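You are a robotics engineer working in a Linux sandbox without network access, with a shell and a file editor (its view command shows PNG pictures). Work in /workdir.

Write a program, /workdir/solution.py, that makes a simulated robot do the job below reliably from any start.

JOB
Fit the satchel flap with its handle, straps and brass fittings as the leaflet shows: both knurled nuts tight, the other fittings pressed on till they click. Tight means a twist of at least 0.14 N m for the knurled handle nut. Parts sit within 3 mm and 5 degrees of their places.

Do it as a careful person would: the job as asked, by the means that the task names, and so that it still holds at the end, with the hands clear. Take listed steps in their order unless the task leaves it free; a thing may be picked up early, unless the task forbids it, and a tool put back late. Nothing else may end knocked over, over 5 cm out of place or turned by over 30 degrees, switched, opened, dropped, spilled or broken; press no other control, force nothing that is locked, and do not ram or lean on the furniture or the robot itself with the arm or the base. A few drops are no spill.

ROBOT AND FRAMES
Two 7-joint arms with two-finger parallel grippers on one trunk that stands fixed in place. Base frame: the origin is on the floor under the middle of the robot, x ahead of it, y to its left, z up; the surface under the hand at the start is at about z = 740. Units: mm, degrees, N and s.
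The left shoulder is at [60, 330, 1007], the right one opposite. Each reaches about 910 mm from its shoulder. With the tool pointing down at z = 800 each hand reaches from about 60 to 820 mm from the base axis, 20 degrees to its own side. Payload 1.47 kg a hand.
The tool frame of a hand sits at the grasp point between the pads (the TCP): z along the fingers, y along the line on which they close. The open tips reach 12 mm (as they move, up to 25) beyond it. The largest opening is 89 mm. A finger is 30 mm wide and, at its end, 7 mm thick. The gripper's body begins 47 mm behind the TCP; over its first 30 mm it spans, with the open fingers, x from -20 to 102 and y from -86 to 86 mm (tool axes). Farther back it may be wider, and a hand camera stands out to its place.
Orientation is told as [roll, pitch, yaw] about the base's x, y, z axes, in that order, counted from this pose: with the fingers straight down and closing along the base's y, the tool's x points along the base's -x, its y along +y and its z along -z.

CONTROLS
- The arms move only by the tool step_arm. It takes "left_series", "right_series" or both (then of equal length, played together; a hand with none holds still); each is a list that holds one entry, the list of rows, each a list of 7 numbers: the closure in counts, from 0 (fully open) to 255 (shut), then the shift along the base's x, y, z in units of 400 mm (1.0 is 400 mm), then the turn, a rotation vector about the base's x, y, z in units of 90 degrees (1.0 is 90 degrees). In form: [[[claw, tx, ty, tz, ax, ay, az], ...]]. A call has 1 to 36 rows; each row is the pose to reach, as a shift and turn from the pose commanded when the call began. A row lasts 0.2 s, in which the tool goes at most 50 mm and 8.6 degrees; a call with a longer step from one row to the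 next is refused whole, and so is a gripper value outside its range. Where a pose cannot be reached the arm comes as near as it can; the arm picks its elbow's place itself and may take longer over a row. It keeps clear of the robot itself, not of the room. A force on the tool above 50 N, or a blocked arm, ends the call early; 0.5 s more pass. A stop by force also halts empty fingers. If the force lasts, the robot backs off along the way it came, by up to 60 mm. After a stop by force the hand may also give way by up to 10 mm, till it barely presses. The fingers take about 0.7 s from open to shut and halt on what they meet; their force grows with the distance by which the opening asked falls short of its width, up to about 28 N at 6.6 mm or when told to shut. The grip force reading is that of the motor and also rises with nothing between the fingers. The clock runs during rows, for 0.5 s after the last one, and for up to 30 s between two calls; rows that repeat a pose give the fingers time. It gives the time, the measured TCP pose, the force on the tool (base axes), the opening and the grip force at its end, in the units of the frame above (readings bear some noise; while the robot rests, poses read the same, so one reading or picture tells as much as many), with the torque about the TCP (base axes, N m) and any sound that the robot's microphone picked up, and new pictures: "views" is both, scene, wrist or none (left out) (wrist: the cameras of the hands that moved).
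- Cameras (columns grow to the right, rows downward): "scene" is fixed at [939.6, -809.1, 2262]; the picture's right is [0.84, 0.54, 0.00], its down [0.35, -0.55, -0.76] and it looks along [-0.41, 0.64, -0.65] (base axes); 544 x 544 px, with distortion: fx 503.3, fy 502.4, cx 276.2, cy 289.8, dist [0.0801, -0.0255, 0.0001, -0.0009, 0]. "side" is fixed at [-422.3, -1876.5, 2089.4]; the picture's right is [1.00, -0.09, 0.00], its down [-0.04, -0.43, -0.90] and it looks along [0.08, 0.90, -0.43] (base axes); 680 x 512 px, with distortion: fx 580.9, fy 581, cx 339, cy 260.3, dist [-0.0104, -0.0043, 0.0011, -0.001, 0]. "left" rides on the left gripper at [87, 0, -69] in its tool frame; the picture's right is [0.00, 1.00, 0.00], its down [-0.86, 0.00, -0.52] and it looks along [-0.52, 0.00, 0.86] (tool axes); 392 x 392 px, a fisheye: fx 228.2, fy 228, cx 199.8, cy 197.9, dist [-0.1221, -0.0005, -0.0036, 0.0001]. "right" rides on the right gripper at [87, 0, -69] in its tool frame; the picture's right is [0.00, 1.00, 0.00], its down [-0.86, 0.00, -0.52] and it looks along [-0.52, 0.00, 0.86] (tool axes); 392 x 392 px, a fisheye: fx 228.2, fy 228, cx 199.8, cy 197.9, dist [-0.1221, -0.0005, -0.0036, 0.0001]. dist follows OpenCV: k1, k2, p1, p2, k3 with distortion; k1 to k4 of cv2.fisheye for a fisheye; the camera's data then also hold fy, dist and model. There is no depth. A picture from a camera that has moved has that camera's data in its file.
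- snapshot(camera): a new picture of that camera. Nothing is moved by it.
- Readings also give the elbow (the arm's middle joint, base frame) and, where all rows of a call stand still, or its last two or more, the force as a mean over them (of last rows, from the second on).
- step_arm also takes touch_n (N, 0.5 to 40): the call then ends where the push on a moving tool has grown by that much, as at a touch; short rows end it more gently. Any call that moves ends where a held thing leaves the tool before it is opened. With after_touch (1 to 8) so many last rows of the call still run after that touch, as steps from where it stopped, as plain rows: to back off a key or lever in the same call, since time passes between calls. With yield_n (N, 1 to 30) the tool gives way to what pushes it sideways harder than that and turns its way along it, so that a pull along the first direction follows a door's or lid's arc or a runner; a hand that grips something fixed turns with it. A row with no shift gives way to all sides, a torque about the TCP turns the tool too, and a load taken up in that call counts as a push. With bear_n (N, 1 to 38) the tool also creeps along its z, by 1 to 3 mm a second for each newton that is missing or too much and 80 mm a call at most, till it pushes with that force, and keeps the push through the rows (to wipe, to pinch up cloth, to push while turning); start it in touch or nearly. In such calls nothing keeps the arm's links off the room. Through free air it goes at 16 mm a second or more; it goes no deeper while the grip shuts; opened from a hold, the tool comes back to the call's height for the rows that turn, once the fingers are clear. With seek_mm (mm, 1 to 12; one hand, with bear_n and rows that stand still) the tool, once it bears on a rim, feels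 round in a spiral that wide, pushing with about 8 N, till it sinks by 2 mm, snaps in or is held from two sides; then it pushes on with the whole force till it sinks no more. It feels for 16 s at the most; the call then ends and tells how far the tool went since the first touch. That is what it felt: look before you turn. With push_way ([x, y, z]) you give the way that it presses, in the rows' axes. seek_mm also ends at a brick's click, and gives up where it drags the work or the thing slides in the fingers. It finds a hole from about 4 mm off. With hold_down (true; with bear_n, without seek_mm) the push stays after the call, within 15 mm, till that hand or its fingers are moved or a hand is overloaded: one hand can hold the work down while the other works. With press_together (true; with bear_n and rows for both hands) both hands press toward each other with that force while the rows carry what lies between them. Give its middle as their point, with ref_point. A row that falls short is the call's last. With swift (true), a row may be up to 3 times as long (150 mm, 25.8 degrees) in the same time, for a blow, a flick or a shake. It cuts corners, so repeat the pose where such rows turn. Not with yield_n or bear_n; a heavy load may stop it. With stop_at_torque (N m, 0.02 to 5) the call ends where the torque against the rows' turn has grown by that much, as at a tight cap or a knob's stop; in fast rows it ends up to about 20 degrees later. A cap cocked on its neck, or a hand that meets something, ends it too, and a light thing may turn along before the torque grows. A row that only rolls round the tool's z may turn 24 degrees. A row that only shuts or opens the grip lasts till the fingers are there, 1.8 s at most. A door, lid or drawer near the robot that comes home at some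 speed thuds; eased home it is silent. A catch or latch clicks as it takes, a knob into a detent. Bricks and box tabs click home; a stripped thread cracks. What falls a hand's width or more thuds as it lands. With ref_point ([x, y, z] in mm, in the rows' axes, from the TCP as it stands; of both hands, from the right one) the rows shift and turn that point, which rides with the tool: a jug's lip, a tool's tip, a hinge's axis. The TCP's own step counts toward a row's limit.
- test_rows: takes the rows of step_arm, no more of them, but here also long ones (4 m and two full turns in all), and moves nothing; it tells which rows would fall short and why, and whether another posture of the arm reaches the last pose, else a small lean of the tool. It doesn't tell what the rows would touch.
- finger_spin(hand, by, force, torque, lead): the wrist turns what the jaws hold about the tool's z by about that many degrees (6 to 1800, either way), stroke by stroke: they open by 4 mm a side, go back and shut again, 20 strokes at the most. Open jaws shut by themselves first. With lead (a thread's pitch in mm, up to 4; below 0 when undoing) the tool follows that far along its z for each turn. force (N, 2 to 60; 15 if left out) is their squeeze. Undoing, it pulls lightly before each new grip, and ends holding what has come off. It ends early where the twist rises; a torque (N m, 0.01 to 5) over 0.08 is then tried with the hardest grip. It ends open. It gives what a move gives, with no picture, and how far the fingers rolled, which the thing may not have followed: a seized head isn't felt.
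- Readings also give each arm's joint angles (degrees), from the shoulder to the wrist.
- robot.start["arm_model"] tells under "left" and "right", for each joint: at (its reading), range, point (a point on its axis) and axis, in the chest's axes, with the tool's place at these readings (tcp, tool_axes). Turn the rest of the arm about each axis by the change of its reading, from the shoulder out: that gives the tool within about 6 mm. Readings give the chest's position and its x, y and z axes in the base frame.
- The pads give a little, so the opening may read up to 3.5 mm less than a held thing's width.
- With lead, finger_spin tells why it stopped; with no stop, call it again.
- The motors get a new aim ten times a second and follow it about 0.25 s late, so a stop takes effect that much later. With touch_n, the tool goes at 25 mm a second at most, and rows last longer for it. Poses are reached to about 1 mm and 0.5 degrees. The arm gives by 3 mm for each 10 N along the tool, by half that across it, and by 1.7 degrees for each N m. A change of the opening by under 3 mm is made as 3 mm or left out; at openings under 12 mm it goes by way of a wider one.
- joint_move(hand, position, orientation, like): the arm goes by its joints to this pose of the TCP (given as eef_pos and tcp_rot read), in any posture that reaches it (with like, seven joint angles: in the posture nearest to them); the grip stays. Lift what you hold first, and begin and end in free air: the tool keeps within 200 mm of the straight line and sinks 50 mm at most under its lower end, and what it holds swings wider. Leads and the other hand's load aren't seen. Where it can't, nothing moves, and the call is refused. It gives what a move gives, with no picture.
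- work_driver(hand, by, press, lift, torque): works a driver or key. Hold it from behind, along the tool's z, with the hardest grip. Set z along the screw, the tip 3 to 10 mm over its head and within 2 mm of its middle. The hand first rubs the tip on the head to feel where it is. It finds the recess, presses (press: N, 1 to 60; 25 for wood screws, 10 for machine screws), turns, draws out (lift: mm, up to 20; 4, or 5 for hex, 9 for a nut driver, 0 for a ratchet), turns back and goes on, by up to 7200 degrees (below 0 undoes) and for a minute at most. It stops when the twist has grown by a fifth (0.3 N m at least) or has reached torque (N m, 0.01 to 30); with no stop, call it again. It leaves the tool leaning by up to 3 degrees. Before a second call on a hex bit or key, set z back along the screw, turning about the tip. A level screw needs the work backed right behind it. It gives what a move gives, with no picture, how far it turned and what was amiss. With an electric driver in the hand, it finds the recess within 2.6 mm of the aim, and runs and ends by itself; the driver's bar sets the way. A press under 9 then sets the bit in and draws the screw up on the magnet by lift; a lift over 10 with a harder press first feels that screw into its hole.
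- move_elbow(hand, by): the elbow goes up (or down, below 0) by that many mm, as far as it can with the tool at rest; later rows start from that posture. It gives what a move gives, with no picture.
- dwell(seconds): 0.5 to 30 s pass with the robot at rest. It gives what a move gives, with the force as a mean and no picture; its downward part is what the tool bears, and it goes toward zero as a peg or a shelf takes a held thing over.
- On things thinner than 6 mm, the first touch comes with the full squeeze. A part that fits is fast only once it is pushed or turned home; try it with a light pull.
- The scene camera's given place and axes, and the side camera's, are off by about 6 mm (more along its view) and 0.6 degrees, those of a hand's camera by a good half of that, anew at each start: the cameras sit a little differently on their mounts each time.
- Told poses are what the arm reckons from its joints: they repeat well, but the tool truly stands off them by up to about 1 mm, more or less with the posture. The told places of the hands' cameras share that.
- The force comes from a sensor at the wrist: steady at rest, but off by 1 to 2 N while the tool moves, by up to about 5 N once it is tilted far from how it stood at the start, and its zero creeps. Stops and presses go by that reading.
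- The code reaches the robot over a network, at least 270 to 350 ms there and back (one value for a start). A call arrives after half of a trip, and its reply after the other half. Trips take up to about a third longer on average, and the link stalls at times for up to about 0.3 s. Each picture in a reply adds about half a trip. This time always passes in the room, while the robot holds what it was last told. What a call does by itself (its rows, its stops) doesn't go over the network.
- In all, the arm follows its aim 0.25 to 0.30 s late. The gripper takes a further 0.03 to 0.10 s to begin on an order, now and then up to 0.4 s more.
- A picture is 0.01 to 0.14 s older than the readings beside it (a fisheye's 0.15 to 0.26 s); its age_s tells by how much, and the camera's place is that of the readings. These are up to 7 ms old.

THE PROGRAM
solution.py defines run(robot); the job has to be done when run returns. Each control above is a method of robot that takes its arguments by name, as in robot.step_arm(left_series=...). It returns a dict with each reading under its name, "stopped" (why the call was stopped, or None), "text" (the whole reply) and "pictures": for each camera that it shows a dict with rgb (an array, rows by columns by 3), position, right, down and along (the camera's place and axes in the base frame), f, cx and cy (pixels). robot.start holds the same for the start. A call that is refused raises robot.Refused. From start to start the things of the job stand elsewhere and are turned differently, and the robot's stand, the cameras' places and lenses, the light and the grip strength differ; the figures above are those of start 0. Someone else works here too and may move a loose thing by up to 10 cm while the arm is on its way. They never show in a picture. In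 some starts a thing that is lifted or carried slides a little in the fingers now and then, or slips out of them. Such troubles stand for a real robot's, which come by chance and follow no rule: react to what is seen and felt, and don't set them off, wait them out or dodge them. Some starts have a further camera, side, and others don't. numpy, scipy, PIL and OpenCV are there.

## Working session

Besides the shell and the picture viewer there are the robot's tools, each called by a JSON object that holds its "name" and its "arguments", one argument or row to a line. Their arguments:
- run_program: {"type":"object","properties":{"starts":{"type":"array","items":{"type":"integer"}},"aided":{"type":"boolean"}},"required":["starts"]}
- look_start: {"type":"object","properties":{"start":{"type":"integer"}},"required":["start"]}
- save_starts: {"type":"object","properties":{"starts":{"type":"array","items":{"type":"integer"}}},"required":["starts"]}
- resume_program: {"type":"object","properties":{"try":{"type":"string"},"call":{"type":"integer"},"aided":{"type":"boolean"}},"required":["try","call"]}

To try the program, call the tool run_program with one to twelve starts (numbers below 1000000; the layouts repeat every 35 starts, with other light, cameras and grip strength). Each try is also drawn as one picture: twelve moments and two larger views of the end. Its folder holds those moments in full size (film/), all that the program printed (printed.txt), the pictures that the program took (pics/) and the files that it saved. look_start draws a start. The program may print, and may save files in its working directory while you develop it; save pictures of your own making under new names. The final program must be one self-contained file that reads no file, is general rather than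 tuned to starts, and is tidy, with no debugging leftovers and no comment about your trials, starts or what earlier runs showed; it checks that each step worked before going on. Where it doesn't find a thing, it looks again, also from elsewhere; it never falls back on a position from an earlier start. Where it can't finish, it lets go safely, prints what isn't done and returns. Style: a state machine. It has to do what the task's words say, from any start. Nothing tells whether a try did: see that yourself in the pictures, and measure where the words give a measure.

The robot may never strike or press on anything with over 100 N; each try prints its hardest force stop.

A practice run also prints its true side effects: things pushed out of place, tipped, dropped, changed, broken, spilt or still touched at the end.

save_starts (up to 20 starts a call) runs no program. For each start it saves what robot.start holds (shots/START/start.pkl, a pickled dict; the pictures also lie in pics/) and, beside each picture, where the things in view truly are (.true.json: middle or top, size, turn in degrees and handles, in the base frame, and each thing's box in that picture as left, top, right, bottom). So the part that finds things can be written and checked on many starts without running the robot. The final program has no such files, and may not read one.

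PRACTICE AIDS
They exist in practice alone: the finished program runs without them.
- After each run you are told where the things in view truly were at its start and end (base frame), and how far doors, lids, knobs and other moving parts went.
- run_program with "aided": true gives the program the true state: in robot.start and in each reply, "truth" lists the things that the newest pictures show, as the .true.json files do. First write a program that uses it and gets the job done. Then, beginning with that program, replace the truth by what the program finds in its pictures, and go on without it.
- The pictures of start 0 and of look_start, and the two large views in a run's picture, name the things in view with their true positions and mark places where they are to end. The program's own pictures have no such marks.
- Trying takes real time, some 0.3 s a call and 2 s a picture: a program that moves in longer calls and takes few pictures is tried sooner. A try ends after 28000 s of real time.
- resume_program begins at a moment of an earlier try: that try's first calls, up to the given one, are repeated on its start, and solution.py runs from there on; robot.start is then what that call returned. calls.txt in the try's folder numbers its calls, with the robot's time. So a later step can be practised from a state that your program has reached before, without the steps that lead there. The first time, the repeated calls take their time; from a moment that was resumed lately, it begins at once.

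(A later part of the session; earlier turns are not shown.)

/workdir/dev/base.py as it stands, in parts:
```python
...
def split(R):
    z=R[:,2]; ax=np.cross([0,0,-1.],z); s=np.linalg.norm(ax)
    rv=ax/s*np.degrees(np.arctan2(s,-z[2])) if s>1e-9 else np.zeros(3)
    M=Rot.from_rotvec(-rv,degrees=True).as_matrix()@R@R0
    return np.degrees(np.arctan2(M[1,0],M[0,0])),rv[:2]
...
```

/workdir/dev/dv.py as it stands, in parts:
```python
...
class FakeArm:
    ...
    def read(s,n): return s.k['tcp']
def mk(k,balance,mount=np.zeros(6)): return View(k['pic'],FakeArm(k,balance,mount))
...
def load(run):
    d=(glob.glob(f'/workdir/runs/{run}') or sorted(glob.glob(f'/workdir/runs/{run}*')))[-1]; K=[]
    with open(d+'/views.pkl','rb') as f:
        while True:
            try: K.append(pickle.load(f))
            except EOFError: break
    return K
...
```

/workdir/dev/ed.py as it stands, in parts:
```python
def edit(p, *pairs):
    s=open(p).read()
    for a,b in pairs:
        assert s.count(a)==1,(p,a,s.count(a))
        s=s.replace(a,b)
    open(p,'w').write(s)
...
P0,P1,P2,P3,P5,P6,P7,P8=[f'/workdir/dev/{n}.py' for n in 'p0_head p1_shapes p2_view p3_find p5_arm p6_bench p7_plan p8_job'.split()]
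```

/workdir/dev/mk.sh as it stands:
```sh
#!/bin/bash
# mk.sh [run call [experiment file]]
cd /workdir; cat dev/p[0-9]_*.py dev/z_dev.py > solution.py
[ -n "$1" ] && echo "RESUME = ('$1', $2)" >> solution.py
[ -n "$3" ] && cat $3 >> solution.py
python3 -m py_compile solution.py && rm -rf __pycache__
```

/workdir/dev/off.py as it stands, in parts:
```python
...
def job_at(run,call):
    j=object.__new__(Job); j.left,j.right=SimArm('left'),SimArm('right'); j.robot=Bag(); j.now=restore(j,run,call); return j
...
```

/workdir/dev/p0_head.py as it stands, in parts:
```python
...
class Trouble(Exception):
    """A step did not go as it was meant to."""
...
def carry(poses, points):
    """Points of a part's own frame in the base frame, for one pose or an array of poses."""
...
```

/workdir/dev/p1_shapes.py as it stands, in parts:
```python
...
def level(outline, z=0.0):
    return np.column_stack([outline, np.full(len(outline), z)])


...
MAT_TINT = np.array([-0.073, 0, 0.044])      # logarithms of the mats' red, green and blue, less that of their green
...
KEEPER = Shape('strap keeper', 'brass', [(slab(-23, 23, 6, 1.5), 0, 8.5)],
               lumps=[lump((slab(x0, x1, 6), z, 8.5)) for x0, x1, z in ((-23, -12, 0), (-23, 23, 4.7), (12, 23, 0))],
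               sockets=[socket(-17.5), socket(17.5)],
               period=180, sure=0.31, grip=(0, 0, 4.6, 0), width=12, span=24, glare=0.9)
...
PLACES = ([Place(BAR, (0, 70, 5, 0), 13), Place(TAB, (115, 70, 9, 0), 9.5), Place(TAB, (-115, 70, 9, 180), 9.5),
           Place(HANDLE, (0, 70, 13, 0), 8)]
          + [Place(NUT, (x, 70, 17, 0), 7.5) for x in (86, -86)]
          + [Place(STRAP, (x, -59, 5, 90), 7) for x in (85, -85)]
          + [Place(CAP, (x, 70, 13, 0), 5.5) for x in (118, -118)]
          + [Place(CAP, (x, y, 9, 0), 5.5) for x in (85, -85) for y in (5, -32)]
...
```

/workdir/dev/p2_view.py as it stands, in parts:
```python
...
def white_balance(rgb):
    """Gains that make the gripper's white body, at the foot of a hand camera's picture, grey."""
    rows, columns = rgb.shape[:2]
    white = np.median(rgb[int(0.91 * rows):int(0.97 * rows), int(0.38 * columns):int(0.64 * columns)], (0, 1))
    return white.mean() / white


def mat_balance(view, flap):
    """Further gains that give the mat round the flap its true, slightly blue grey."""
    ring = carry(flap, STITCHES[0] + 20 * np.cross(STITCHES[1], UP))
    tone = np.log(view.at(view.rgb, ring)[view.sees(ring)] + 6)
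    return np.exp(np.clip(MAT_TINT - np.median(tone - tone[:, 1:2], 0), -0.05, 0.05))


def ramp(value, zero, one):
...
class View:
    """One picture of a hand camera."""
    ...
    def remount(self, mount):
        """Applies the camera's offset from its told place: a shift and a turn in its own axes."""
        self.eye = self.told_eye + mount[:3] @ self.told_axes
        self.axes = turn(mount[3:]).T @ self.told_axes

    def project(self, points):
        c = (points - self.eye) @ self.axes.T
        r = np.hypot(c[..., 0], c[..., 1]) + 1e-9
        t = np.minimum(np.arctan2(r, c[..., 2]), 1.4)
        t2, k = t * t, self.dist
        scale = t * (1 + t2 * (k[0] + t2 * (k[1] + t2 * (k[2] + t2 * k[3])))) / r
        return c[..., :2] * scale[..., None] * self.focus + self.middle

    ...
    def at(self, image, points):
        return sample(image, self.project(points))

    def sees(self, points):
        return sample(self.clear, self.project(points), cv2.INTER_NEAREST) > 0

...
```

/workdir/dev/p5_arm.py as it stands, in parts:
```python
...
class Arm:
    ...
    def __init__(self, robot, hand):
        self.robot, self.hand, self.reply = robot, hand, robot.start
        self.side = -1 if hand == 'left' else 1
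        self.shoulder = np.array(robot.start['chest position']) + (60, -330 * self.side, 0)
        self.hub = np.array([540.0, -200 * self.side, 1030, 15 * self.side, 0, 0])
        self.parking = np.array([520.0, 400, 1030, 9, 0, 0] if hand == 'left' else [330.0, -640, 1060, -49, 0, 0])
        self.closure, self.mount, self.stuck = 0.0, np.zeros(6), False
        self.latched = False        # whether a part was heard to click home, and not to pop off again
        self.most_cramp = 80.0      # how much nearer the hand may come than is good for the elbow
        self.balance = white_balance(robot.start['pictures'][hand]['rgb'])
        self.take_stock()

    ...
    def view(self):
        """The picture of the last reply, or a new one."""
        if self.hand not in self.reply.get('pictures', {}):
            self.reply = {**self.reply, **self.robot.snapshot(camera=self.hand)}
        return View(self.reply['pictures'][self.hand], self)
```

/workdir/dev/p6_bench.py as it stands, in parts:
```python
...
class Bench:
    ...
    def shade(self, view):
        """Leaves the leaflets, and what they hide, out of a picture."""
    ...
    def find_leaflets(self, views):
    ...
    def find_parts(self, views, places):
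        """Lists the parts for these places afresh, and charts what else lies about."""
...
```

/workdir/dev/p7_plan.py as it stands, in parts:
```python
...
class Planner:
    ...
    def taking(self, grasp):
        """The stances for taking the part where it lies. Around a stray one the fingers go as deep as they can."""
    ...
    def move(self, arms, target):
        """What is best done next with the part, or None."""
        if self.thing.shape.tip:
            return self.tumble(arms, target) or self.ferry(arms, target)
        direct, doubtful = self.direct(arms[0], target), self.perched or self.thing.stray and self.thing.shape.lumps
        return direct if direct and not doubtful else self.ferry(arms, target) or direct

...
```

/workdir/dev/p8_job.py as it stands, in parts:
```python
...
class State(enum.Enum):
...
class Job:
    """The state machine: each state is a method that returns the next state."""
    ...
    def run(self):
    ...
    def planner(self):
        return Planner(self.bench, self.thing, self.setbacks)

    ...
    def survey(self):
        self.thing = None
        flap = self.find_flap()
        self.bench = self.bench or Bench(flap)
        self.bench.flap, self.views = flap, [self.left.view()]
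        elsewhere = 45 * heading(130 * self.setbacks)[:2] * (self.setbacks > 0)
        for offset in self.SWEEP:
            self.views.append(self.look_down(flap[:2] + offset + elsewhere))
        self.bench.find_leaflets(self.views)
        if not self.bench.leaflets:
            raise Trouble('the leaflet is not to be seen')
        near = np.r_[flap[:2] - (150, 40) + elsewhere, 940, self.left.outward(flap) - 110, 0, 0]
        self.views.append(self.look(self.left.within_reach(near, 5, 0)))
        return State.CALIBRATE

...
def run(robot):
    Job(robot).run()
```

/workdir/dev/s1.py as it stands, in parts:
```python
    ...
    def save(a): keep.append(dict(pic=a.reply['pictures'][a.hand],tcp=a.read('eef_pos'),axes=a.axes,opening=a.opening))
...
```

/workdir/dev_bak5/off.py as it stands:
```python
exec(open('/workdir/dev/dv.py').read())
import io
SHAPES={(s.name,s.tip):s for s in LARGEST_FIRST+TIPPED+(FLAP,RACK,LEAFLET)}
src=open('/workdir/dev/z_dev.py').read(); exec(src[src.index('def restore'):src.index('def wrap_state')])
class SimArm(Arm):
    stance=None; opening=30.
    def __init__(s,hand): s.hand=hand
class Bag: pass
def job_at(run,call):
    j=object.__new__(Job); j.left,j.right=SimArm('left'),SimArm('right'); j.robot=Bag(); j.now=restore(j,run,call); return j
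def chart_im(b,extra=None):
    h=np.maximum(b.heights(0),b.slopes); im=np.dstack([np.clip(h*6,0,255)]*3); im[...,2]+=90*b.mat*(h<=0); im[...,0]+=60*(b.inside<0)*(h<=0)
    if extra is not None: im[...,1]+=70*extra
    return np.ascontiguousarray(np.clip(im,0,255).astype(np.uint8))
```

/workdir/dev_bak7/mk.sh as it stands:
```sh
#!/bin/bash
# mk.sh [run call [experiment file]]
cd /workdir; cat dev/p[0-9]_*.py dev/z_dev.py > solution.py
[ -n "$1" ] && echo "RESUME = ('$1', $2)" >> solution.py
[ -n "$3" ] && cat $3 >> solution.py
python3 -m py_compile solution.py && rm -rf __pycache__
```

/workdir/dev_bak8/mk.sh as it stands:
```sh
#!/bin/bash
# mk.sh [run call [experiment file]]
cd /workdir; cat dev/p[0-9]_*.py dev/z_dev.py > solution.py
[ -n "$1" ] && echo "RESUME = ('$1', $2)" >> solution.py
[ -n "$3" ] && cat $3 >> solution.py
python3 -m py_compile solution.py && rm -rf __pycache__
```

```bash
cd /workdir; cat /tmp/f5.py; cat dev/z_dev.py; cat dev/x_some.py; cat dev/off.py; cat dev/ed.py; ls runs | tail -32
```

```text
exec(open('/workdir/dev/dv.py').read())
seen={}
def shift(rgb,g):
    r,c=rgb.shape[:2]
    px=cv2.blur(rgb.astype(np.float32),(5,5))[int(.1*r):int(.6*r):3,int(.2*c):int(.8*c):3].reshape(-1,3)
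    for rad in (.35,.25,.15,.08,.08):
        t=np.log(px*g+6); t=t-t[:,1:2]-MAT_TINT
        m=np.linalg.norm(t,axis=1)<rad
        if m.sum()>20: g=g*np.exp(-np.median(t[m],0))
    return g
def ch(g): t=np.log(g); return (t-t[1])[[0,2]]
for d in sorted(glob.glob('/workdir/runs/*')):
    s=int(d.split('start')[-1])
    if s in seen or not glob.glob(d+'/views.pkl') or int(d.split('/')[-1][:3])<30: continue
    K=[]
    with open(d+'/views.pkl','rb') as f:
        try:
            while len(K)<20: K.append(pickle.load(f))
        except EOFError: pass
    C=[k for k in K if k['state']=='calibrate' and k['hand']=='left']
    if not C or not glob.glob(d+'/pics/000_left.png'): continue
    rgb=np.array(Image.open(d+'/pics/000_left.png').convert('RGB'))
    g0=white_balance(rgb); g=g0.copy()
    for _ in range(8): g=g*mat_balance(mk(C[0],g),C[0]['flap'])
    g1=shift(rgb,g0); g2=white_balance(K[0]['pic']['rgb']); g3=shift(K[0]['pic']['rgb'],g0)
    seen[s]=np.r_[ch(g),ch(g0/g),ch(g1/g),ch(g2/g),ch(g3/g)]
A=np.array(list(seen.values()))
print(len(A)); print(A.mean(0)); print(A.std(0)); print(A.min(0)); print(A.max(0))
for s,v in seen.items():
    if np.abs(v[2:]).max()>.12: print(s,v)


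import pickle, time, os, glob, zlib, io, traceback
np.set_printoptions(suppress=True, linewidth=200)
LOG = open('log.txt', 'w'); KEEP = []; JOB = [None]; T0 = time.time(); CHARTS = {}
SHAPES = {(s.name, s.tip): s for s in LARGEST_FIRST + TIPPED + (FLAP, LEAFLET)}
def note(*a): print(*a, file=LOG, flush=True)
_view = Arm.view
def view(self):
    v = _view(self); j = JOB[0]
    k = dict(pic=self.reply['pictures'][self.hand], tcp=self.read('eef_pos'), axes=self.axes, opening=self.opening, mount=self.mount.copy(), balance=self.balance,
             state=j.now, hand=self.hand, truth=self.reply.get('truth'), hold=None if j.hold is None else j.hold.copy(), flap=j.bench and j.bench.flap.copy(),
             thing=j.thing and (j.thing.shape.name, j.thing.pose.copy(), j.thing.shape.tip), place=len(PLACES) - len(j.todo), leaflets=j.bench and j.bench.leaflets, call=j.robot.n)
    pickle.dump(k, open('views.pkl', 'ab')); KEEP.append(0); v.index = len(KEEP) - 1
    T = [t for t in k['truth'] or [] if j.thing and t['name'] == j.thing.shape.name and j.now not in ('survey', 'calibrate')]
    c = T and (j.held_pose() if j.hold is not None else j.thing.pose)
    t = T and min(T, key=lambda t: apart(t['centre'], c))
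    if T and apart(t['centre'], c) < (150 if j.thing.shape.upright is not CAP else 25):
        note(f'  view {v.index} true', (np.array(t['centre'][:2]) - c[:2]).round(1), 'z', t['foot_top_z'][0], round(c[2], 1), 'yaw', t['yaw'], round(wrap(c[3]), 1), 'tilt', t['tilt'])
    else: note(f'  view {v.index}')
    return v
Arm.view = view
class Counted:
    def __init__(s, robot): s.r = robot; s.n = 0; s.t = 0
    def __getattr__(s, name):
        f = getattr(s.r, name)
        if name in ('start', 'Refused'): return f
        def g(*a, **k):
            o = f(*a, **k); s.n += 1; s.t = o.get('time', s.t)
            extra = [l for l in o['text'].splitlines() if l.startswith(('heard', 'stopped', 'seek', 'felt')) and 'changed by as much' not in l and 'torque grew' not in l]
            if extra: note('   !', s.n, extra)
            if 'left_joint angles' in o: print(s.n, JOB[0].now, *o['left_joint angles'], *o['right_joint angles'], file=open('joints.txt', 'a'))
            return o
        return g
def fk(q, M):
    R = np.eye(3); t = np.zeros(3); P = []; A = []
    for k in range(7):
        p = np.array(M['point'][k]); a = np.array(M['axis'][k]); P.append(R @ p + t); A.append(R @ a)
        r = turn(a * (q[k] - M['at'][k])); t = R @ (p - r @ p) + t; R = R @ r
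    c = np.array([0, 0, 1007.]); return R @ M['tcp'] + t + c, R @ np.array(M['tool_axes']).T, np.array(P) + c, np.array(A)
_send = Arm.send; MODEL = pickle.load(open('/workdir/shots/18/start.pkl', 'rb'))['arm_model']['left']
def send(self, rows, **o):
    j = JOB[0]
    if self.hand == 'left' and j.bench and np.abs(rows[-1]).max() > 20:
        q = self.read('joint angles'); f = j.bench.flap; worst = (999,)
        for row in rows:
            for it in range(2):
                p, R, P, A = fk(q, MODEL); J = np.vstack([np.cross(A, p - P).T / 1000, A.T])
                e = np.r_[(self.aim + row[:3] - p) / 1000, np.radians(rotvec_of(turn(row[3:]) @ self.aim_axes @ R.T))]
                q = q + np.degrees(J.T @ np.linalg.solve(J @ J.T + 1e-6 * np.eye(6), e))
            c = P[3] + A[3] * 105; d = np.array([c[0] - (f[0] - 550), f[1] + 270 - c[1]])
            worst = min(worst, (round((np.linalg.norm(np.maximum(d, 0)) if d.max() > 0 else d.max()) - 35), q[:3].round().tolist(), p.round().tolist()))
        if worst[0] < 25: note('   GAP', j.robot.n + 1, *worst)
    return _send(self, rows, **o)
Arm.send = send
class Pk(pickle.Pickler):
    def persistent_id(s, o):
        if isinstance(o, Shape): return ('shape', (o.name, o.tip))
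        if isinstance(o, Arm): return ('arm', o.hand)
        if isinstance(o, State): return ('state', o.name)
        if isinstance(o, (Place, Move, Grasp)): return (type(o).__name__, tuple(o))
        if isinstance(o, (Thing, Bench)): return (type(o).__name__, id(o), dict(o.__dict__))
        if isinstance(o, np.ndarray) and o.size > 50000:
            key = zlib.adler32(np.ascontiguousarray(o))
            if key not in CHARTS:
                CHARTS[key] = f'chart{len(CHARTS)}.npz'; np.savez_compressed(CHARTS[key], a=o)
            return ('chart', CHARTS[key])
def snapshot(j, name):
    d = {k: v for k, v in j.__dict__.items() if k not in ('robot', 'views', 'prepare')}
    arms = [{k: v for k, v in a.__dict__.items() if k not in ('robot', 'reply')} for a in (j.left, j.right)]
    b = io.BytesIO(); Pk(b).dump((name, d, arms)); pickle.dump((j.robot.n, b.getvalue()), open('snaps.pkl', 'ab'))
def restore(j, run, call):
    seen = {}
    class Un(pickle.Unpickler):
        def persistent_load(s, p):
            if p[0] == 'shape': return SHAPES[p[1] if isinstance(p[1], tuple) else (p[1], 0)]
            if p[0] == 'arm': return getattr(j, p[1])
            if p[0] == 'state': return State[p[1]]
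            if p[0] == 'chart': return np.load(f'/workdir/runs/{run}/{p[1]}')['a']
            if p[0] in ('Place', 'Move', 'Grasp'): return globals()[p[0]](*p[1])
            o = seen.setdefault(p[1], object.__new__(globals()[p[0]])); o.__dict__.update(p[2]); return o
    f = open(f'/workdir/runs/{run}/snaps.pkl', 'rb'); got = None
    while True:
        try: n, b = pickle.load(f)
        except EOFError: break
        if n == call: got = b
    name, d, arms = Un(io.BytesIO(got)).load(); j.__dict__.update(d)
    for a, v in zip((j.left, j.right), arms): a.__dict__.update(v)
    j.robot.n = call
    return name
def wrap_state(name):
    f = getattr(Job, name)
    def g(self):
        self.now = name; note(f'{name.upper()} call {self.robot.n} t {self.robot.t:.0f} real {time.time()-T0:.0f}', self.thing.shape.name if self.thing else '')
        snapshot(self, name)
        try: r = f(self)
        except Exception as e:
            note('   TROUBLE', repr(e) if isinstance(e, Trouble) else traceback.format_exc()); raise
        if name == 'list_parts': note('  parts', ' '.join(f'{t.shape.name.split()[-1]}({t.pose[0]:.0f},{t.pose[1]:.0f},{t.pose[2]:.0f}):{t.score:.2f}' for t in self.bench.loose), self.bench.flap.round(1), self.left.mount.round(2))
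        if name == 'approach' and self.move and self.thing: note('  move', round(self.move.cost), self.move.arm.hand, *np.round(self.move.grasp), f'ferry{self.move.ferry.pitch} tip{self.thing.shape.tip}' if self.move.ferry else '', self.move.goal.round(), self.thing.pose.round(1), 'J', self.arm.read('joint angles')[:3].round())
        return r
    setattr(Job, name, g)
for s_ in State:
    if s_ is not State.END: wrap_state(s_.name.lower())
def run(robot):
    global white_balance
    resumed = robot.start['time'] > 0.5
    if resumed:
        white_balance = lambda rgb: None
        robot.start['pictures'] = {'left': {'rgb': 0}, 'right': {'rgb': 0}}
    j = JOB[0] = Job(Counted(robot)); j.now = ''
    if resumed:
        robot.start['pictures'] = {}
        first = restore(j, *RESUME)
        if 'experiment' in globals(): return experiment(j)
        j.prepare = lambda: State[first.upper()]
    elif 'experiment' in globals():
        j.prepare(); j.survey(); j.calibrate(); j.list_parts(); snapshot(j, 'choose'); return experiment(j)
    import resource
    j.run()
    note('END', j.robot.n, j.robot.t, round(time.time() - T0), 'todo', len(j.todo), 'cpu', round(time.process_time()), 'MB', resource.getrusage(0).ru_maxrss // 1024)

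def experiment(j):
    j.todo = PLACES[:3] + [p for p in PLACES if p.shape is KEEPER][:1]
    j.prepare = lambda: State.CHOOSE
    j.review = lambda: State.END
    j.run()
exec(open('/workdir/dev/dv.py').read())
import io
SHAPES={(s.name,s.tip):s for s in LARGEST_FIRST+TIPPED+(FLAP,LEAFLET)}
src=open('/workdir/dev/z_dev.py').read(); exec(src[src.index('def restore'):src.index('def wrap_state')])
class SimArm(Arm):
    stance=None; opening=30.
    def __init__(s,hand): s.hand=hand
class Bag: pass
def job_at(run,call):
    j=object.__new__(Job); j.left,j.right=SimArm('left'),SimArm('right'); j.robot=Bag(); j.now=restore(j,run,call); return j
def chart_im(b,extra=None):
    h=np.maximum(b.heights(0),b.slopes); im=np.dstack([np.clip(h*6,0,255)]*3); im[...,2]+=90*b.mat*(h<=0); im[...,0]+=60*(b.inside<0)*(h<=0)
    if extra is not None: im[...,1]+=70*extra
    return np.ascontiguousarray(np.clip(im,0,255).astype(np.uint8))
def edit(p, *pairs):
    s=open(p).read()
    for a,b in pairs:
        assert s.count(a)==1,(p,a,s.count(a))
        s=s.replace(a,b)
    open(p,'w').write(s)
def between(p,a,b,new):
    s=open(p).read(); i=s.index(a); j=s.index(b,i) if b else len(s); open(p,'w').write(s[:i]+new+s[j:])
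P0,P1,P2,P3,P5,P6,P7,P8=[f'/workdir/dev/{n}.py' for n in 'p0_head p1_shapes p2_view p3_find p5_arm p6_bench p7_plan p8_job'.split()]
050_start75
051_start78
052_start106
052_start111
052_start70
052_start72
052_start74
052_start79
052_start81
052_start83
053_start39
053_start70
054_start105
054_start109
054_start113
054_start115
054_start118
054_start120
054_start122
054_start124
055_start20
055_start21
055_start22
055_start23
056_start24
056_start25
056_start26
056_start27
056_start28
056_start29
057_start25
058_start26
```

```bash
cd /workdir; cat runs/056_start26/printed.txt 2>/dev/null || cat runs/055_start26/printed.txt; ls runs/05*_start26; ls runs/058*
```

```text
align: the part slipped out of the fingers
pick: the fingers met something above the strap keeper
pick: the fingers did not close on the strap keeper
pick: the fingers did not close on the strap keeper
pick: the fingers did not close on the strap keeper
pick: the fingers met something above the strap keeper
pick: the fingers did not close on the strap keeper
set_down: the part slipped out of the fingers
runs/056_start26:
calls.txt
film
film.png
pics
printed.txt
solution.py

runs/058_start26:
calls.txt
chart0.npz
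chart1.npz
chart2.npz
chart3.npz
chart4.npz
chart5.npz
chart6.npz
chart7.npz
film
film.png
joints.txt
log.txt
pics
printed.txt
snaps.pkl
solution.py
views.pkl
calls.txt
chart0.npz
chart1.npz
chart2.npz
chart3.npz
chart4.npz
chart5.npz
chart6.npz
chart7.npz
film
film.png
joints.txt
log.txt
pics
printed.txt
snaps.pkl
solution.py
views.pkl
```

```bash
cd /workdir; cat > /tmp/f6.py <<'E'
exec(open('/workdir/dev/dv.py').read())
seen={}
def ch(g): t=np.log(g); return (t-t[1])[[0,2]]
for d in sorted(glob.glob('/workdir/runs/*')):
    s=int(d.split('start')[-1])
    if s in seen or not glob.glob(d+'/views.pkl') or int(d.split('/')[-1][:3])<44: continue
    K=[]
    with open(d+'/views.pkl','rb') as f:
        try:
            while len(K)<20: K.append(pickle.load(f))
        except EOFError: pass
    C=[k for k in K if k['state']=='calibrate' and k['hand']=='left']
    if not C: continue
    g=white_balance(K[0]['pic']['rgb'])
    for _ in range(8): g=g*mat_balance(mk(C[0],g),C[0]['flap'])
    S=[k for k in K if k['state']=='survey'][:9]+C[:1]
    if len(S)<10: continue
    seen[s]=np.array([ch(white_balance(k['pic']['rgb'])/g) for k in S])
A=np.array(list(seen.values()))
print(len(A)); print(A.mean(0).T.round(3)); print(A.std(0).T.round(3)); print(np.abs(A).max(0).T.round(3))
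E
python3 /tmp/f6.py; tail -30 runs/058_start26/log.txt
```

```text
48
[[-0.02 -0.02 -0.02 -0.03 -0.01 -0.    0.    0.   -0.   -0.02]
 [ 0.04  0.04  0.05  0.06  0.03  0.01  0.   -0.    0.01  0.04]]
[[0.01 0.01 0.01 0.01 0.01 0.01 0.01 0.01 0.01 0.01]
 [0.01 0.01 0.01 0.01 0.01 0.01 0.02 0.03 0.04 0.03]]
[[0.04 0.03 0.03 0.04 0.06 0.09 0.04 0.03 0.02 0.08]
 [0.06 0.07 0.06 0.07 0.06 0.06 0.12 0.22 0.25 0.19]]
PREPARE call 0 t 0 real 0 
SURVEY call 2 t 8 real 10 
  view 0
  view 1
  view 2
  view 3
  view 4
  view 5
  view 6
  view 7
  view 8
  view 9
CALIBRATE call 12 t 38 real 60 
  view 10
  view 11
  view 12
  view 13
  mount [ 0.2  -1.63  0.36 -0.02  0.15  0.03] [587.5 337.4 740.  268.3] 555
LIST_PARTS call 20 t 60 real 92 
  parts bar(481,562,754):0.38 handle(413,317,740):0.45 strap(448,678,754):0.39 strap(465,620,754):0.37 tab(651,43,754):0.43 tab(647,104,754):0.43 frame(583,-83,740):0.57 lock(554,2,740):0.61 keeper(602,102,740):0.41 keeper(757,-75,740):0.41 nut(374,13,740):0.53 nut(566,145,740):0.49 cap(453,155,740):0.58 cap(452,119,740):0.53 cap(404,460,740):0.48 cap(510,113,740):0.47 cap(483,-142,740):0.47 cap(827,118,740):0.40 [587.5 337.4 740.  268.3] [ 0.2  -1.63  0.36 -0.02  0.15  0.03]
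CHOOSE call 20 t 60 real 166 
```

```bash
cd /workdir; cp -r dev dev_bak9; python3 - <<'E'
exec(open('/workdir/dev/ed.py').read())
edit(P2,("""    tone = np.log(view.at(view.rgb, ring)[view.sees(ring)] + 6)
    return np.exp(np.clip(MAT_TINT - np.median(tone - tone[:, 1:2], 0), -0.05, 0.05))
""","""    tone = np.log(view.at(view.rgb, ring)[view.sees(ring)] + 6)
    errors = np.vstack([MAT_TINT - tone + tone[:, 1:2], np.zeros(3)])
    return np.exp(np.median(errors[np.linalg.norm(errors, axis=1) < 0.3], 0))
"""))
edit(P5,("""        self.balance = white_balance(robot.start['pictures'][hand]['rgb'])
""","""        self.balance = None         # the camera's colour gains, first told from its first picture of the bench
"""),
("""        return View(self.reply['pictures'][self.hand], self)
""","""        picture = self.reply['pictures'][self.hand]
        if self.balance is None:
            self.balance = white_balance(picture['rgb'])
        return View(picture, self)
"""))
edit(P8,("""        self.bench.find_leaflets(self.views)
        self.bench.find_parts([self.bench.shade(view) for view in self.views], self.todo)
        return State.CHOOSE
""","""        bench, first = self.bench, not self.bench.homes
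        bench.find_leaflets(self.views)
        bench.find_parts([bench.shade(view) for view in self.views], self.todo)
        if first and len(bench.loose) < len(self.todo) and self.setbacks < 3:
            bench.homes = []
            raise Trouble('some of the parts are not to be seen')
        return State.CHOOSE
"""))
E
cat > dev/x_some.py <<'E'

def experiment(j):
    j.todo = PLACES[:3] + [p for p in PLACES if p.shape is KEEPER][:1]
    j.prepare = lambda: State.CHOOSE
    Job.review = lambda self: State.END
    j.run()
E
dev/mk.sh none 0 dev/x_some.py; grep -n "keeper" runs/056_start26/calls.txt | head; head -5 runs/056_start26/calls.txt; ls runs/056_start26/pics | head -3;  ls runs/056_start26/pics | wc -l
```

```text
1 3.7 s joint_move
2 7.7 s joint_move
3 9.6 s step_arm
4 13.8 s step_arm
5 15.9 s step_arm
000_left.json
000_left.png
000_right.json
216
```

{"name": "run_program", "arguments": {
  "starts": [26,25]
}}

```text
start 26: the program ran to its end; ended at 417 s after 153 calls; force stops 0; side effects: none; picture: runs/059_start26/film.png
truly, at the start (base frame, mm): satchel flap middle [587.0, 338.0, 753.0], turned -92.0 degrees; handle bar middle [480.0, 563.0, 756.0], turned 16.0 degrees; pointed strap middle [464.0, 621.0, 756.0], turned -74.0 degrees; pointed strap middle [447.0, 679.0, 756.0], turned -74.0 degrees; ring tab middle [646.0, 104.0, 758.0], turned 4.0 degrees; ring tab middle [650.0, 44.0, 758.0], turned 4.0 degrees; rolled handle middle [412.0, 319.0, 765.0], turned 97.0 degrees; knurled handle nut middle [566.0, 146.0, 748.0], turned -150.0 degrees; strap keeper middle [757.0, -74.0, 744.0], turned 1.0 degrees; knurled handle nut middle [374.0, 14.0, 748.0], turned -102.0 degrees; strap keeper middle [602.0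, 103.0, 744.0], turned -90.0 degrees; rivet cap middle [451.0, 157.0, 745.0], turned -72.0 degrees; rivet cap middle [450.0, 120.0, 745.0], turned 172.0 degrees; rivet cap middle [404.0, 462.0, 745.0], turned -137.0 degrees; rivet cap middle [483.0, -142.0, 745.0], turned 28.0 degrees; rivet cap middle [508.0, 114.0, 745.0], turned 166.0 degrees
truly, at the end (base frame, mm): satchel flap middle [587.0, 339.0, 753.0], turned -92.0 degrees; handle bar middle [657.0, 336.0, 747.0], turned 88.0 degrees; pointed strap middle [464.0, 621.0, 756.0], turned -74.0 degrees; pointed strap middle [447.0, 679.0, 756.0], turned -74.0 degrees; ring tab middle [652.0, 222.0, 753.0], turned -92.0 degrees; ring tab middle [661.0, 451.0, 753.0], turned 88.0 degrees; rolled handle middle [412.0, 319.0, 765.0], turned 97.0 degrees; knurled handle nut middle [566.0, 146.0, 748.0], turned -150.0 degrees; strap keeper middle [512.0, 256.0, 750.0], turned 88.0 degrees; knurled handle nut middle [374.0, 14.0, 748.0], turned -102.0 degrees; strap keeper middle [603.0, 103.0, 744.0], turned -89.0 degrees; rivet cap middle [451.0, 157.0, 745.0], turned -72.0 degrees; rivet cap middle [826.0, 118.0, 745.0], turned -25.0 degrees; rivet cap middle [450.0, 120.0, 745.0], turned 172.0 degrees; rivet cap middle [483.0, -142.0, 745.0], turned 28.0 degrees; rivet cap middle [506.0, 137.0, 745.0], turned -179.0 degrees
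pick: the fingers met something above the strap keeper
pick: the fingers did not close on the strap keeper
pick: the fingers did not close on the strap keeper
pick: the fingers did not close on the strap keeper

start 25: the program ran to its end; ended at 303 s after 104 calls; force stops 0; side effects: none; picture: runs/059_start25/film.png
truly, at the start (base frame, mm): satchel flap middle [638.0, 254.0, 753.0], turned 93.0 degrees; handle bar middle [555.0, 500.0, 756.0], turned 8.0 degrees; pointed strap middle [547.0, 560.0, 756.0], turned -82.0 degrees; pointed strap middle [538.0, 619.0, 756.0], turned -82.0 degrees; ring tab middle [697.0, 59.0, 758.0], turned -1.0 degrees; ring tab middle [696.0, -1.0, 758.0], turned -1.0 degrees; rolled handle middle [466.0, 258.0, 765.0], turned -103.0 degrees; knurled handle nut middle [477.0, 97.0, 748.0], turned -61.0 degrees; strap keeper middle [450.0, -112.0, 744.0], turned -7.0 degrees; knurled handle nut middle [680.0, -53.0, 748.0], turned 122.0 degrees; strap keeper middle [527.0, -98.0, 744.0], turned -63.0 degrees; rivet cap middle [480.0, -68.0, 745.0], turned -81.0 degrees; rivet cap middle [499.0, 41.0, 745.0], turned -8.0 degrees; rivet cap middle [461.0, -15.0, 745.0], turned -165.0 degrees; oval turn lock middle [574.0, -176.0, 749.0], turned -30.0 degrees; name card frame middle [761.0, -140.0, 744.0], turned 81.0 degrees
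truly, at the end (base frame, mm): satchel flap middle [638.0, 254.0, 753.0], turned 93.0 degrees; handle bar middle [568.0, 249.0, 747.0], turned -87.0 degrees; pointed strap middle [547.0, 559.0, 756.0], turned -82.0 degrees; pointed strap middle [538.0, 619.0, 756.0], turned -82.0 degrees; ring tab middle [562.0, 363.0, 753.0], turned 93.0 degrees; ring tab middle [574.0, 135.0, 753.0], turned -87.0 degrees; rolled handle middle [466.0, 258.0, 765.0], turned -103.0 degrees; knurled handle nut middle [477.0, 97.0, 748.0], turned -61.0 degrees; strap keeper middle [705.0, 343.0, 750.0], turned -87.0 degrees; knurled handle nut middle [680.0, -53.0, 748.0], turned 122.0 degrees; strap keeper middle [527.0, -98.0, 744.0], turned -63.0 degrees; rivet cap middle [705.0, -108.0, 745.0], turned -95.0 degrees; oval turn lock middle [574.0, -176.0, 749.0], turned -30.0 degrees; name card frame middle [761.0, -140.0, 744.0], turned 81.0 degrees; satchel leaflet middle [922.0, 214.0, 873.0], turned -92.0 degrees; strap rest middle [546.0, 559.0, 747.0], turned -82.0 degrees
pick: the fingers did not close on the strap keeper
```

```bash
cd /workdir; awk '/^CHOOSE/{n++} n>=4' runs/059_start26/log.txt | cut -c1-220; echo ======; grep parts runs/059_start25/log.txt;  awk '/^CHOOSE/{n++} n>=4' runs/059_start25/log.txt | cut -c1-220
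```

```text
CHOOSE call 59 t 185 real 368 ring tab
APPROACH call 59 t 185 real 368 strap keeper
  view 23
  seen 
  move 148 left 180.0 0.0 0.0 0.0 0.0 0.0  [513. 254. 745. 448.] [602.3 102.2 740.   89.8] J [23. 31. -0.]
PICK call 62 t 193 real 381 strap keeper
   TROUBLE Trouble('the fingers met something above the strap keeper')
RECOVER call 63 t 197 real 387 strap keeper
SEARCH call 65 t 200 real 392 strap keeper
  view 24
  seen [(0, [602.0, 102.0, 740.0, 90.0], np.float64(0.61)), (0, [602.0, 102.0, 740.0, 90.0], np.float64(0.61))]
APPROACH call 67 t 204 real 397 strap keeper
  view 25
  seen [(0, [602.0, 103.0, 740.0, 90.0], np.float64(0.61)), (0, [602.0, 103.0, 740.0, 90.0], np.float64(0.61))]
  move 25 left 180.0 0.0 24.0 0.0 0.0 7.0 ferry0 tip0 [565.  95. 740. 160.] [602.1 102.6 740.   90.3] J [24. 33.  1.]
PICK call 69 t 210 real 402 strap keeper
  grip 0.0 [ 0.3 -0.3  4.  -0.3 -0.1 -0. ]
   TROUBLE Trouble('the fingers did not close on the strap keeper')
RECOVER call 72 t 217 real 410 strap keeper
SEARCH call 74 t 220 real 413 strap keeper
  view 26
  seen [(0, [603.0, 102.0, 740.0, 90.0], np.float64(0.61)), (0, [603.0, 102.0, 740.0, 90.0], np.float64(0.61))]
APPROACH call 76 t 225 real 418 strap keeper
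  view 27
  seen [(0, [602.0, 103.0, 740.0, 90.0], np.float64(0.62)), (0, [602.0, 103.0, 740.0, 90.0], np.float64(0.62))]
  move 29 left 180.0 0.0 24.0 0.0 0.0 7.0 ferry0 tip0 [579.  67. 740. 180.] [602.3 102.5 740.   90. ] J [24. 33.  1.]
PICK call 78 t 230 real 427 strap keeper
  grip 0.0 [ 0.1 -0.1  3.8 -0.1  0.1  0.1]
   TROUBLE Trouble('the fingers did not close on the strap keeper')
RECOVER call 81 t 237 real 439 strap keeper
SEARCH call 83 t 240 real 445 strap keeper
  view 28
  seen [(0, [602.0, 102.0, 740.0, 91.0], np.float64(0.6)), (0, [602.0, 102.0, 740.0, 91.0], np.float64(0.6))]
APPROACH call 85 t 245 real 453 strap keeper
  view 29
  seen [(0, [603.0, 103.0, 740.0, 91.0], np.float64(0.61)), (0, [603.0, 103.0, 740.0, 91.0], np.float64(0.61))]
  move 33 left 180.0 0.0 24.0 0.0 0.0 7.0 ferry0 tip0 [565.  81. 740. 120.] [602.8 103.3 740.   90.7] J [24. 33.  1.]
PICK call 87 t 250 real 462 strap keeper
  grip 0.0 [ 0.3 -0.4  3.8 -0.  -0.   0.1]
   TROUBLE Trouble('the fingers did not close on the strap keeper')
RECOVER call 90 t 257 real 473 strap keeper
SURVEY call 92 t 260 real 478 strap keeper
  view 30
  view 31
  view 32
  view 33
  view 34
  view 35
  view 36
  view 37
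  view 38
  view 39
CALIBRATE call 104 t 293 real 532 
  view 40
  view 41
  view 42
  view 43
  mount [ 0.46 -1.32  0.4   0.07  0.09  0.02] [587.5 337.2 740.  268.3] 523
LIST_PARTS call 112 t 316 real 565 
  parts keeper(758,-75,740):0.41 [587.5 337.2 740.  268.3] [ 0.46 -1.32  0.4   0.07  0.09  0.02]
CHOOSE call 112 t 316 real 572 
APPROACH call 112 t 316 real 572 strap keeper
  move 60 right 0.0 10.0 0.0 0.0 0.0 0.0 ferry10 tip0 [635. -31. 740. 100.] [757.9 -74.7 740.    0.6] J [-3.  4. 19.]
CALIBRATE call 115 t 332 real 595 strap keeper
  view 44
  mount [ 4.54  2.91  1.4  -0.07 -0.11 -0.14] [587.5 337.2 740.  268.3] 105
APPROACH call 118 t 339 real 607 strap keeper
  view 45
  seen 
  move 60 right 0.0 10.0 0.0 0.0 0.0 0.0 ferry10 tip0 [635. -31. 740. 100.] [756.7 -73.8 740.    0.6] J [15. 58. 12.]
PICK call 123 t 353 real 629 strap keeper
  grip 12.0 [ 0.2  0.3 -0.6 -0.2 -0.1  0.1]
SET_DOWN call 125 t 358 real 635 strap keeper
  down [634.4 -27.8 771.1  99.8   9.8  -0. ] [-0.1  0.4  1. ] 12.0
APPROACH call 131 t 370 real 662 strap keeper
  view 46
  seen 
  move 18 left 180.0 0.0 0.0 0.0 0.0 0.0  [513. 254. 745. 448.] [634.7 -31.7 740.  100. ] J [22. 52. 18.]
PICK call 136 t 384 real 684 strap keeper
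  grip 12.0 [ 0.2 -0.5 -0.2 -0.1 -0.2  0.2]
ALIGN call 138 t 389 real 693 strap keeper
  view 47
  flap [586.9 337.5 740.  268.4] 57
held strap keeper [0.1  0.16 0.   0.  ] 0.47
SEAT call 141 t 397 real 714 strap keeper
lower [ 0.  -0.2  3.   0.1 -0.2 -0. ] [0.  0.  0.3] [0.2 0. ]
lower [ 0.2  0.7  1.5 -0.4  0.3  0.1] [ 0.2 -0.4  0.5] [-0.7  0.2]
SNAP call 145 t 403 real 730 strap keeper
  bear 7 [512.4 254.9 775.6 -92.1   0.3   0.4] [ 0.8 -1.1  6.8] False
  bear 14 [512.5 254.8 775.4 -92.    0.2   0.5] [-1.2 -0.5 14.2] False
   ! 148 ['heard: snap']
  bear 21 [512.4 254.8 774.3 -92.1   0.3   0.8] [-4.5 -1.6 22.6] True
  bear 1 [512.6 255.4 774.3 -92.1   0.3   0.3] [ 0.1 -2.1  0.5] True
press True 0.0
VERIFY call 150 t 412 real 758 strap keeper
  view 48
  flap [587.4 338.1 740.  268.3] 108
verify strap keeper [ 0.5  0.2  0.  -0.6] 0.6
CHOOSE call 153 t 416 real 766 strap keeper
======
  parts bar(555,501,754):0.40 handle(466,258,740):0.46 strap(546,561,754):0.38 strap(538,620,754):0.37 tab(697,1,754):0.47 tab(699,61,754):0.46 frame(763,-139,740):0.57 lock(574,-175,740):0.46 keeper(451,-111,740):0.56 keeper(529,-97,740):0.55 nut(477,97,740):0.71 nut(681,-52,740):0.56 cap(500,41,740):0.52 cap(595,-51,740):0.50 cap(481,-67,740):0.49 cap(461,-15,740):0.49 cap(707,-107,740):0.48 cap(587,16,740):0.48 [637.7 254.4 740.   93.3] [ 0.94  1.26 12.32  0.1   0.1  -0.28]
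CHOOSE call 61 t 189 real 369 ring tab
APPROACH call 61 t 189 real 369 strap keeper
  view 23
  seen 
  move 2 left 180.0 0.0 0.0 0.0 0.0 0.0  [705. 343. 745.  93.] [ 450.4 -110.8  740.   172.5] J [45. 32.  4.]
PICK call 63 t 195 real 375 strap keeper
  grip 0.0 [-0.4  0.1  0.1 -0.1  0.  -0.1]
   TROUBLE Trouble('the fingers did not close on the strap keeper')
RECOVER call 65 t 200 real 383 strap keeper
SEARCH call 67 t 203 real 387 strap keeper
  view 24
  seen 
APPROACH call 69 t 206 real 392 strap keeper
  view 25
  seen [(0, [414.0, -33.0, 740.0, 181.0], np.float64(0.64)), (0, [414.0, -33.0, 740.0, 1.0], np.float64(0.64))]
  move 5 left 180.0 0.0 -24.0 0.0 0.0 0.0 ferry0 tip0 [427. -75. 740. 100.] [414.  -33.2 740.  181.5] J [42. 15.  6.]
PICK call 71 t 212 real 401 strap keeper
  grip 12.2 [-0.2 -0.4  0.2 -0.2 -0.   0.1]
SET_DOWN call 73 t 218 real 405 strap keeper
  down [422.8 -52.2 769.5 -80.   -0.1   0.1] [-0.1 -0.4  0.8] 12.2
SEARCH call 78 t 230 real 422 strap keeper
  view 26
  seen [(0, [427.0, -76.0, 740.0, 100.0], np.float64(0.61)), (0, [427.0, -76.0, 740.0, 100.0], np.float64(0.61))]
APPROACH call 80 t 233 real 428 strap keeper
  move 5 left 180.0 0.0 -24.0 0.0 0.0 0.0 ferry0 tip0 [427. -75. 740. 100.] [427.4 -75.8 740.  100.4] J [26.  2. 22.]
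INSPECT call 80 t 233 real 428 strap keeper
  view 27
  view 28
  view 29
  postures [(0, 5169), (90, 4416), (180, 4451)]
  posture 0 [427.  -75.8 740.  100. ]
APPROACH call 86 t 251 real 467 strap keeper
  view 30
  seen 
  move 9 left 180.0 0.0 0.0 0.0 0.0 0.0  [705. 343. 745.  93.] [427.  -75.4 740.  100.2] J [41. 24.  8.]
PICK call 89 t 269 real 488 strap keeper
  grip 12.2 [-0.1 -0.2 -0.5 -0.1  0.1  0. ]
ALIGN call 91 t 274 real 496 strap keeper
  view 31
  flap [637.4 253.6 740.   93.2] 46
held strap keeper [-0.4  0.1  0.   0. ] 0.5
SEAT call 94 t 286 real 521 strap keeper
lower [ 0.1  1.   1.2 -0.1  0.1  0.1] [-0.2  0.   0.8] [-1.   0.1]
SNAP call 96 t 290 real 530 strap keeper
  bear 7 [704.8 342.8 775.1 -86.9   0.    0.2] [-1.5  0.4  7. ] False
  bear 14 [704.8 342.7 774.9 -86.9  -0.    0.6] [-3.3  0.4 14.2] False
   ! 99 ['heard: snap']
  bear 21 [704.4 342.9 773.8 -86.9   0.1   0.9] [-2.6 -0.3 14.9] True
  bear 1 [704.7 343.  773.8 -86.9   0.    0.1] [ 0.2 -0.2 -1.3] True
press True -0.2
VERIFY call 101 t 298 real 562 strap keeper
  view 32
  flap [637.6 253.9 740.   93.2] 95
verify strap keeper [ 0.7 -0.   0.   0.4] 0.64
CHOOSE call 104 t 303 real 569 strap keeper
```

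```bash
cd /workdir; cat > /tmp/g1.py <<'E'
exec(open('/workdir/dev/off.py').read())
K=[]
with open('/workdir/runs/059_start26/views.pkl','rb') as f:
    try:
        while True: K.append(pickle.load(f))
    except EOFError: pass
j=job_at('059_start26',69)
ims=[]
for i in (23,24,25,39):
    k=K[i]; v=mk(k,k['balance']); v.remount(j.left.mount)
    im=cv2.resize(k['pic']['rgb'],None,fx=4,fy=4,interpolation=cv2.INTER_CUBIC)
    for shape,pose in j.bench.racks+[(j.thing.shape,j.thing.pose)]:
        for o,h in shape.bulk:
            uv=(v.project(carry(pose,level(o,h)))+.5)*4-.5
            cv2.polylines(im,[uv.round().astype(np.int32)],True,(0,255,0),1)
    c=((v.project(j.thing.pose[:3]))*4).astype(int); c=np.clip(c,300,1268)
    ims.append(im[c[1]-300:c[1]+300,c[0]-300:c[0]+300])
Image.fromarray(np.vstack([np.hstack(ims[:2]),np.hstack(ims[2:])])).save('/tmp/a.png')
print(j.bench.racks, j.thing.pose, j.move)
p=j.planner(); print(p.taking(j.move.grasp))
E
python3 /tmp/g1.py
```

```text
[(<__main__.Shape object at 0x7f613b77caf0>, array([465.23, 619.87, 740.  ,  16.44])), (<__main__.Shape object at 0x7f613b77cc00>, array([649.13,  73.35, 740.  ,   3.13]))] [602.13 102.56 740.    90.35] Move(cost=np.float64(25.299049237120816), arm=<__main__.SimArm object at 0x7f613b758590>, grasp=Grasp(side=np.int64(180), pitch=0, shift=np.float64(24.0), roll=0.0, wider=0.0, snug=7), goal=array([564.73,  94.97, 740.  , 160.  ]), ferry=Grasp(side=np.int64(180), pitch=0, shift=np.float64(24.0), roll=0.0, wider=0.0, snug=7))
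[602.28  78.56 769.54 270.35   0.     0.  ]
```

View /tmp/a.png

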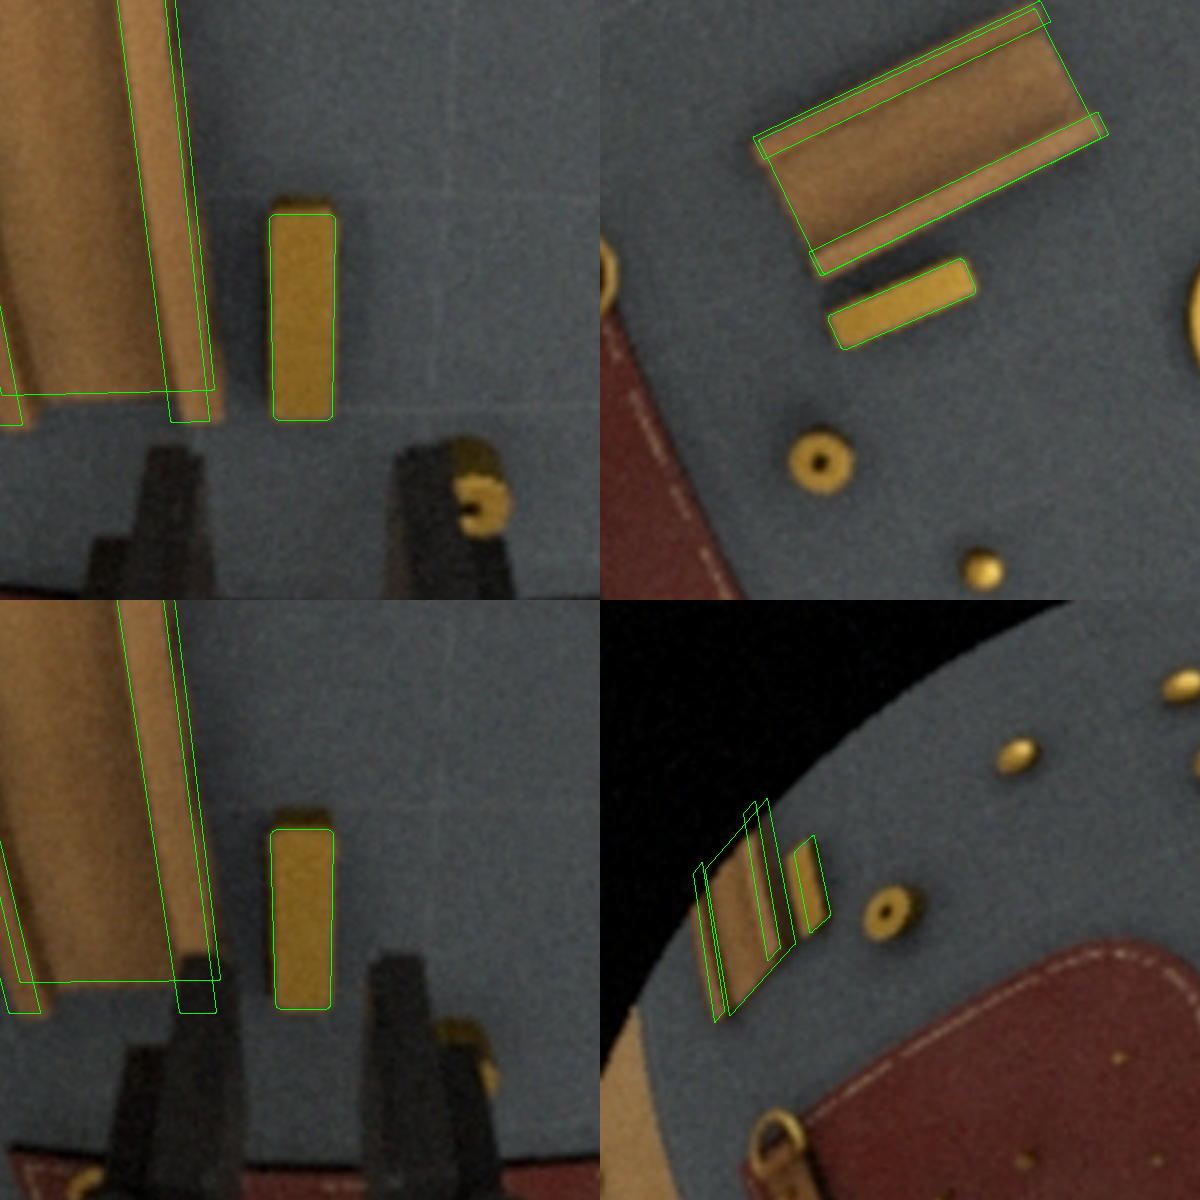

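```bash
cd /workdir; python3 - <<'E'
import glob,re,collections
rows=[]
for d in sorted(glob.glob('runs/*')):
    if int(d.split('/')[1][:3])<44: continue
    try: L=open(d+'/log.txt').read().splitlines()
    except: continue
    name=''
    for i,l in enumerate(L):
        if l.startswith('APPROACH'): name=' '.join(l.split()[7:])
        if l.startswith('  move') and i+1<len(L) and L[i+1].startswith('PICK'):
            w=l.split(); cost=int(w[1]); ferry='ferry' in l
            bad=[x for x in L[i+2:i+5] if 'TROUBLE' in x and 'fingers' in x and ('met' in x or 'close' in x)]
            rows.append((name,ferry,cost,bool(bad),d,w[2:9],bad[0][20:45] if bad else ''))
by=collections.defaultdict(list)
for r in rows:
    if not r[1]: by[r[0]].append(r)
import numpy as np
for n,rs in by.items(): print(n,len(rs),np.percentile([r[2] for r in rs],[50,90,97,100]))
for r in rows:
    if not r[1] and r[2]>70: print(r)
print('wider')
for r in rows:
    if r[1] and float(r[5][5])>0: print(r)
E
```

```text
handle bar 64 [ 1.    6.7   8.11 24.  ]
ring tab 128 [ 4.   11.   23.76 33.  ]
rolled handle 70 [ 3.   18.3  37.79 86.  ]
knurled handle nut 114 [1. 2. 3. 5.]
pointed strap 106 [ 4.   10.   17.85 23.  ]
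rivet cap 308 [ 7. 24. 26. 28.]
strap keeper 117 [  2.   9.  18. 148.]
name card frame 54 [15.5 20.  23.  23. ]
oval turn lock 52 [1.  7.9 9.  9. ]
('rolled handle', False, 86, False, 'runs/047_start73', ['left', '0.0', '0.0', '0.0', '0.0', '0.0', '0.0'], '')
('strap keeper', False, 148, True, 'runs/059_start26', ['left', '180.0', '0.0', '0.0', '0.0', '0.0', '0.0'], 'the fingers met something')
wider
('strap keeper', True, 90, False, 'runs/044_start41', ['right', '270.0', '35.0', '0.0', '0.0', '34.0', 'ferry35'], '')
('strap keeper', True, 61, False, 'runs/046_start50', ['left', '270.0', '20.0', '0.0', '0.0', '34.0', 'ferry20'], '')
('strap keeper', True, 90, False, 'runs/047_start76', ['right', '270.0', '35.0', '0.0', '0.0', '34.0', '0.0'], '')
('name card frame', True, 45, False, 'runs/052_start106', ['left', '90.0', '10.0', '0.0', '0.0', '26.0', '0.0'], '')
('strap keeper', True, 90, False, 'runs/052_start111', ['right', '270.0', '35.0', '0.0', '0.0', '34.0', '0.0'], '')
('strap keeper', True, 61, False, 'runs/054_start120', ['left', '270.0', '20.0', '0.0', '0.0', '34.0', '0.0'], '')
```

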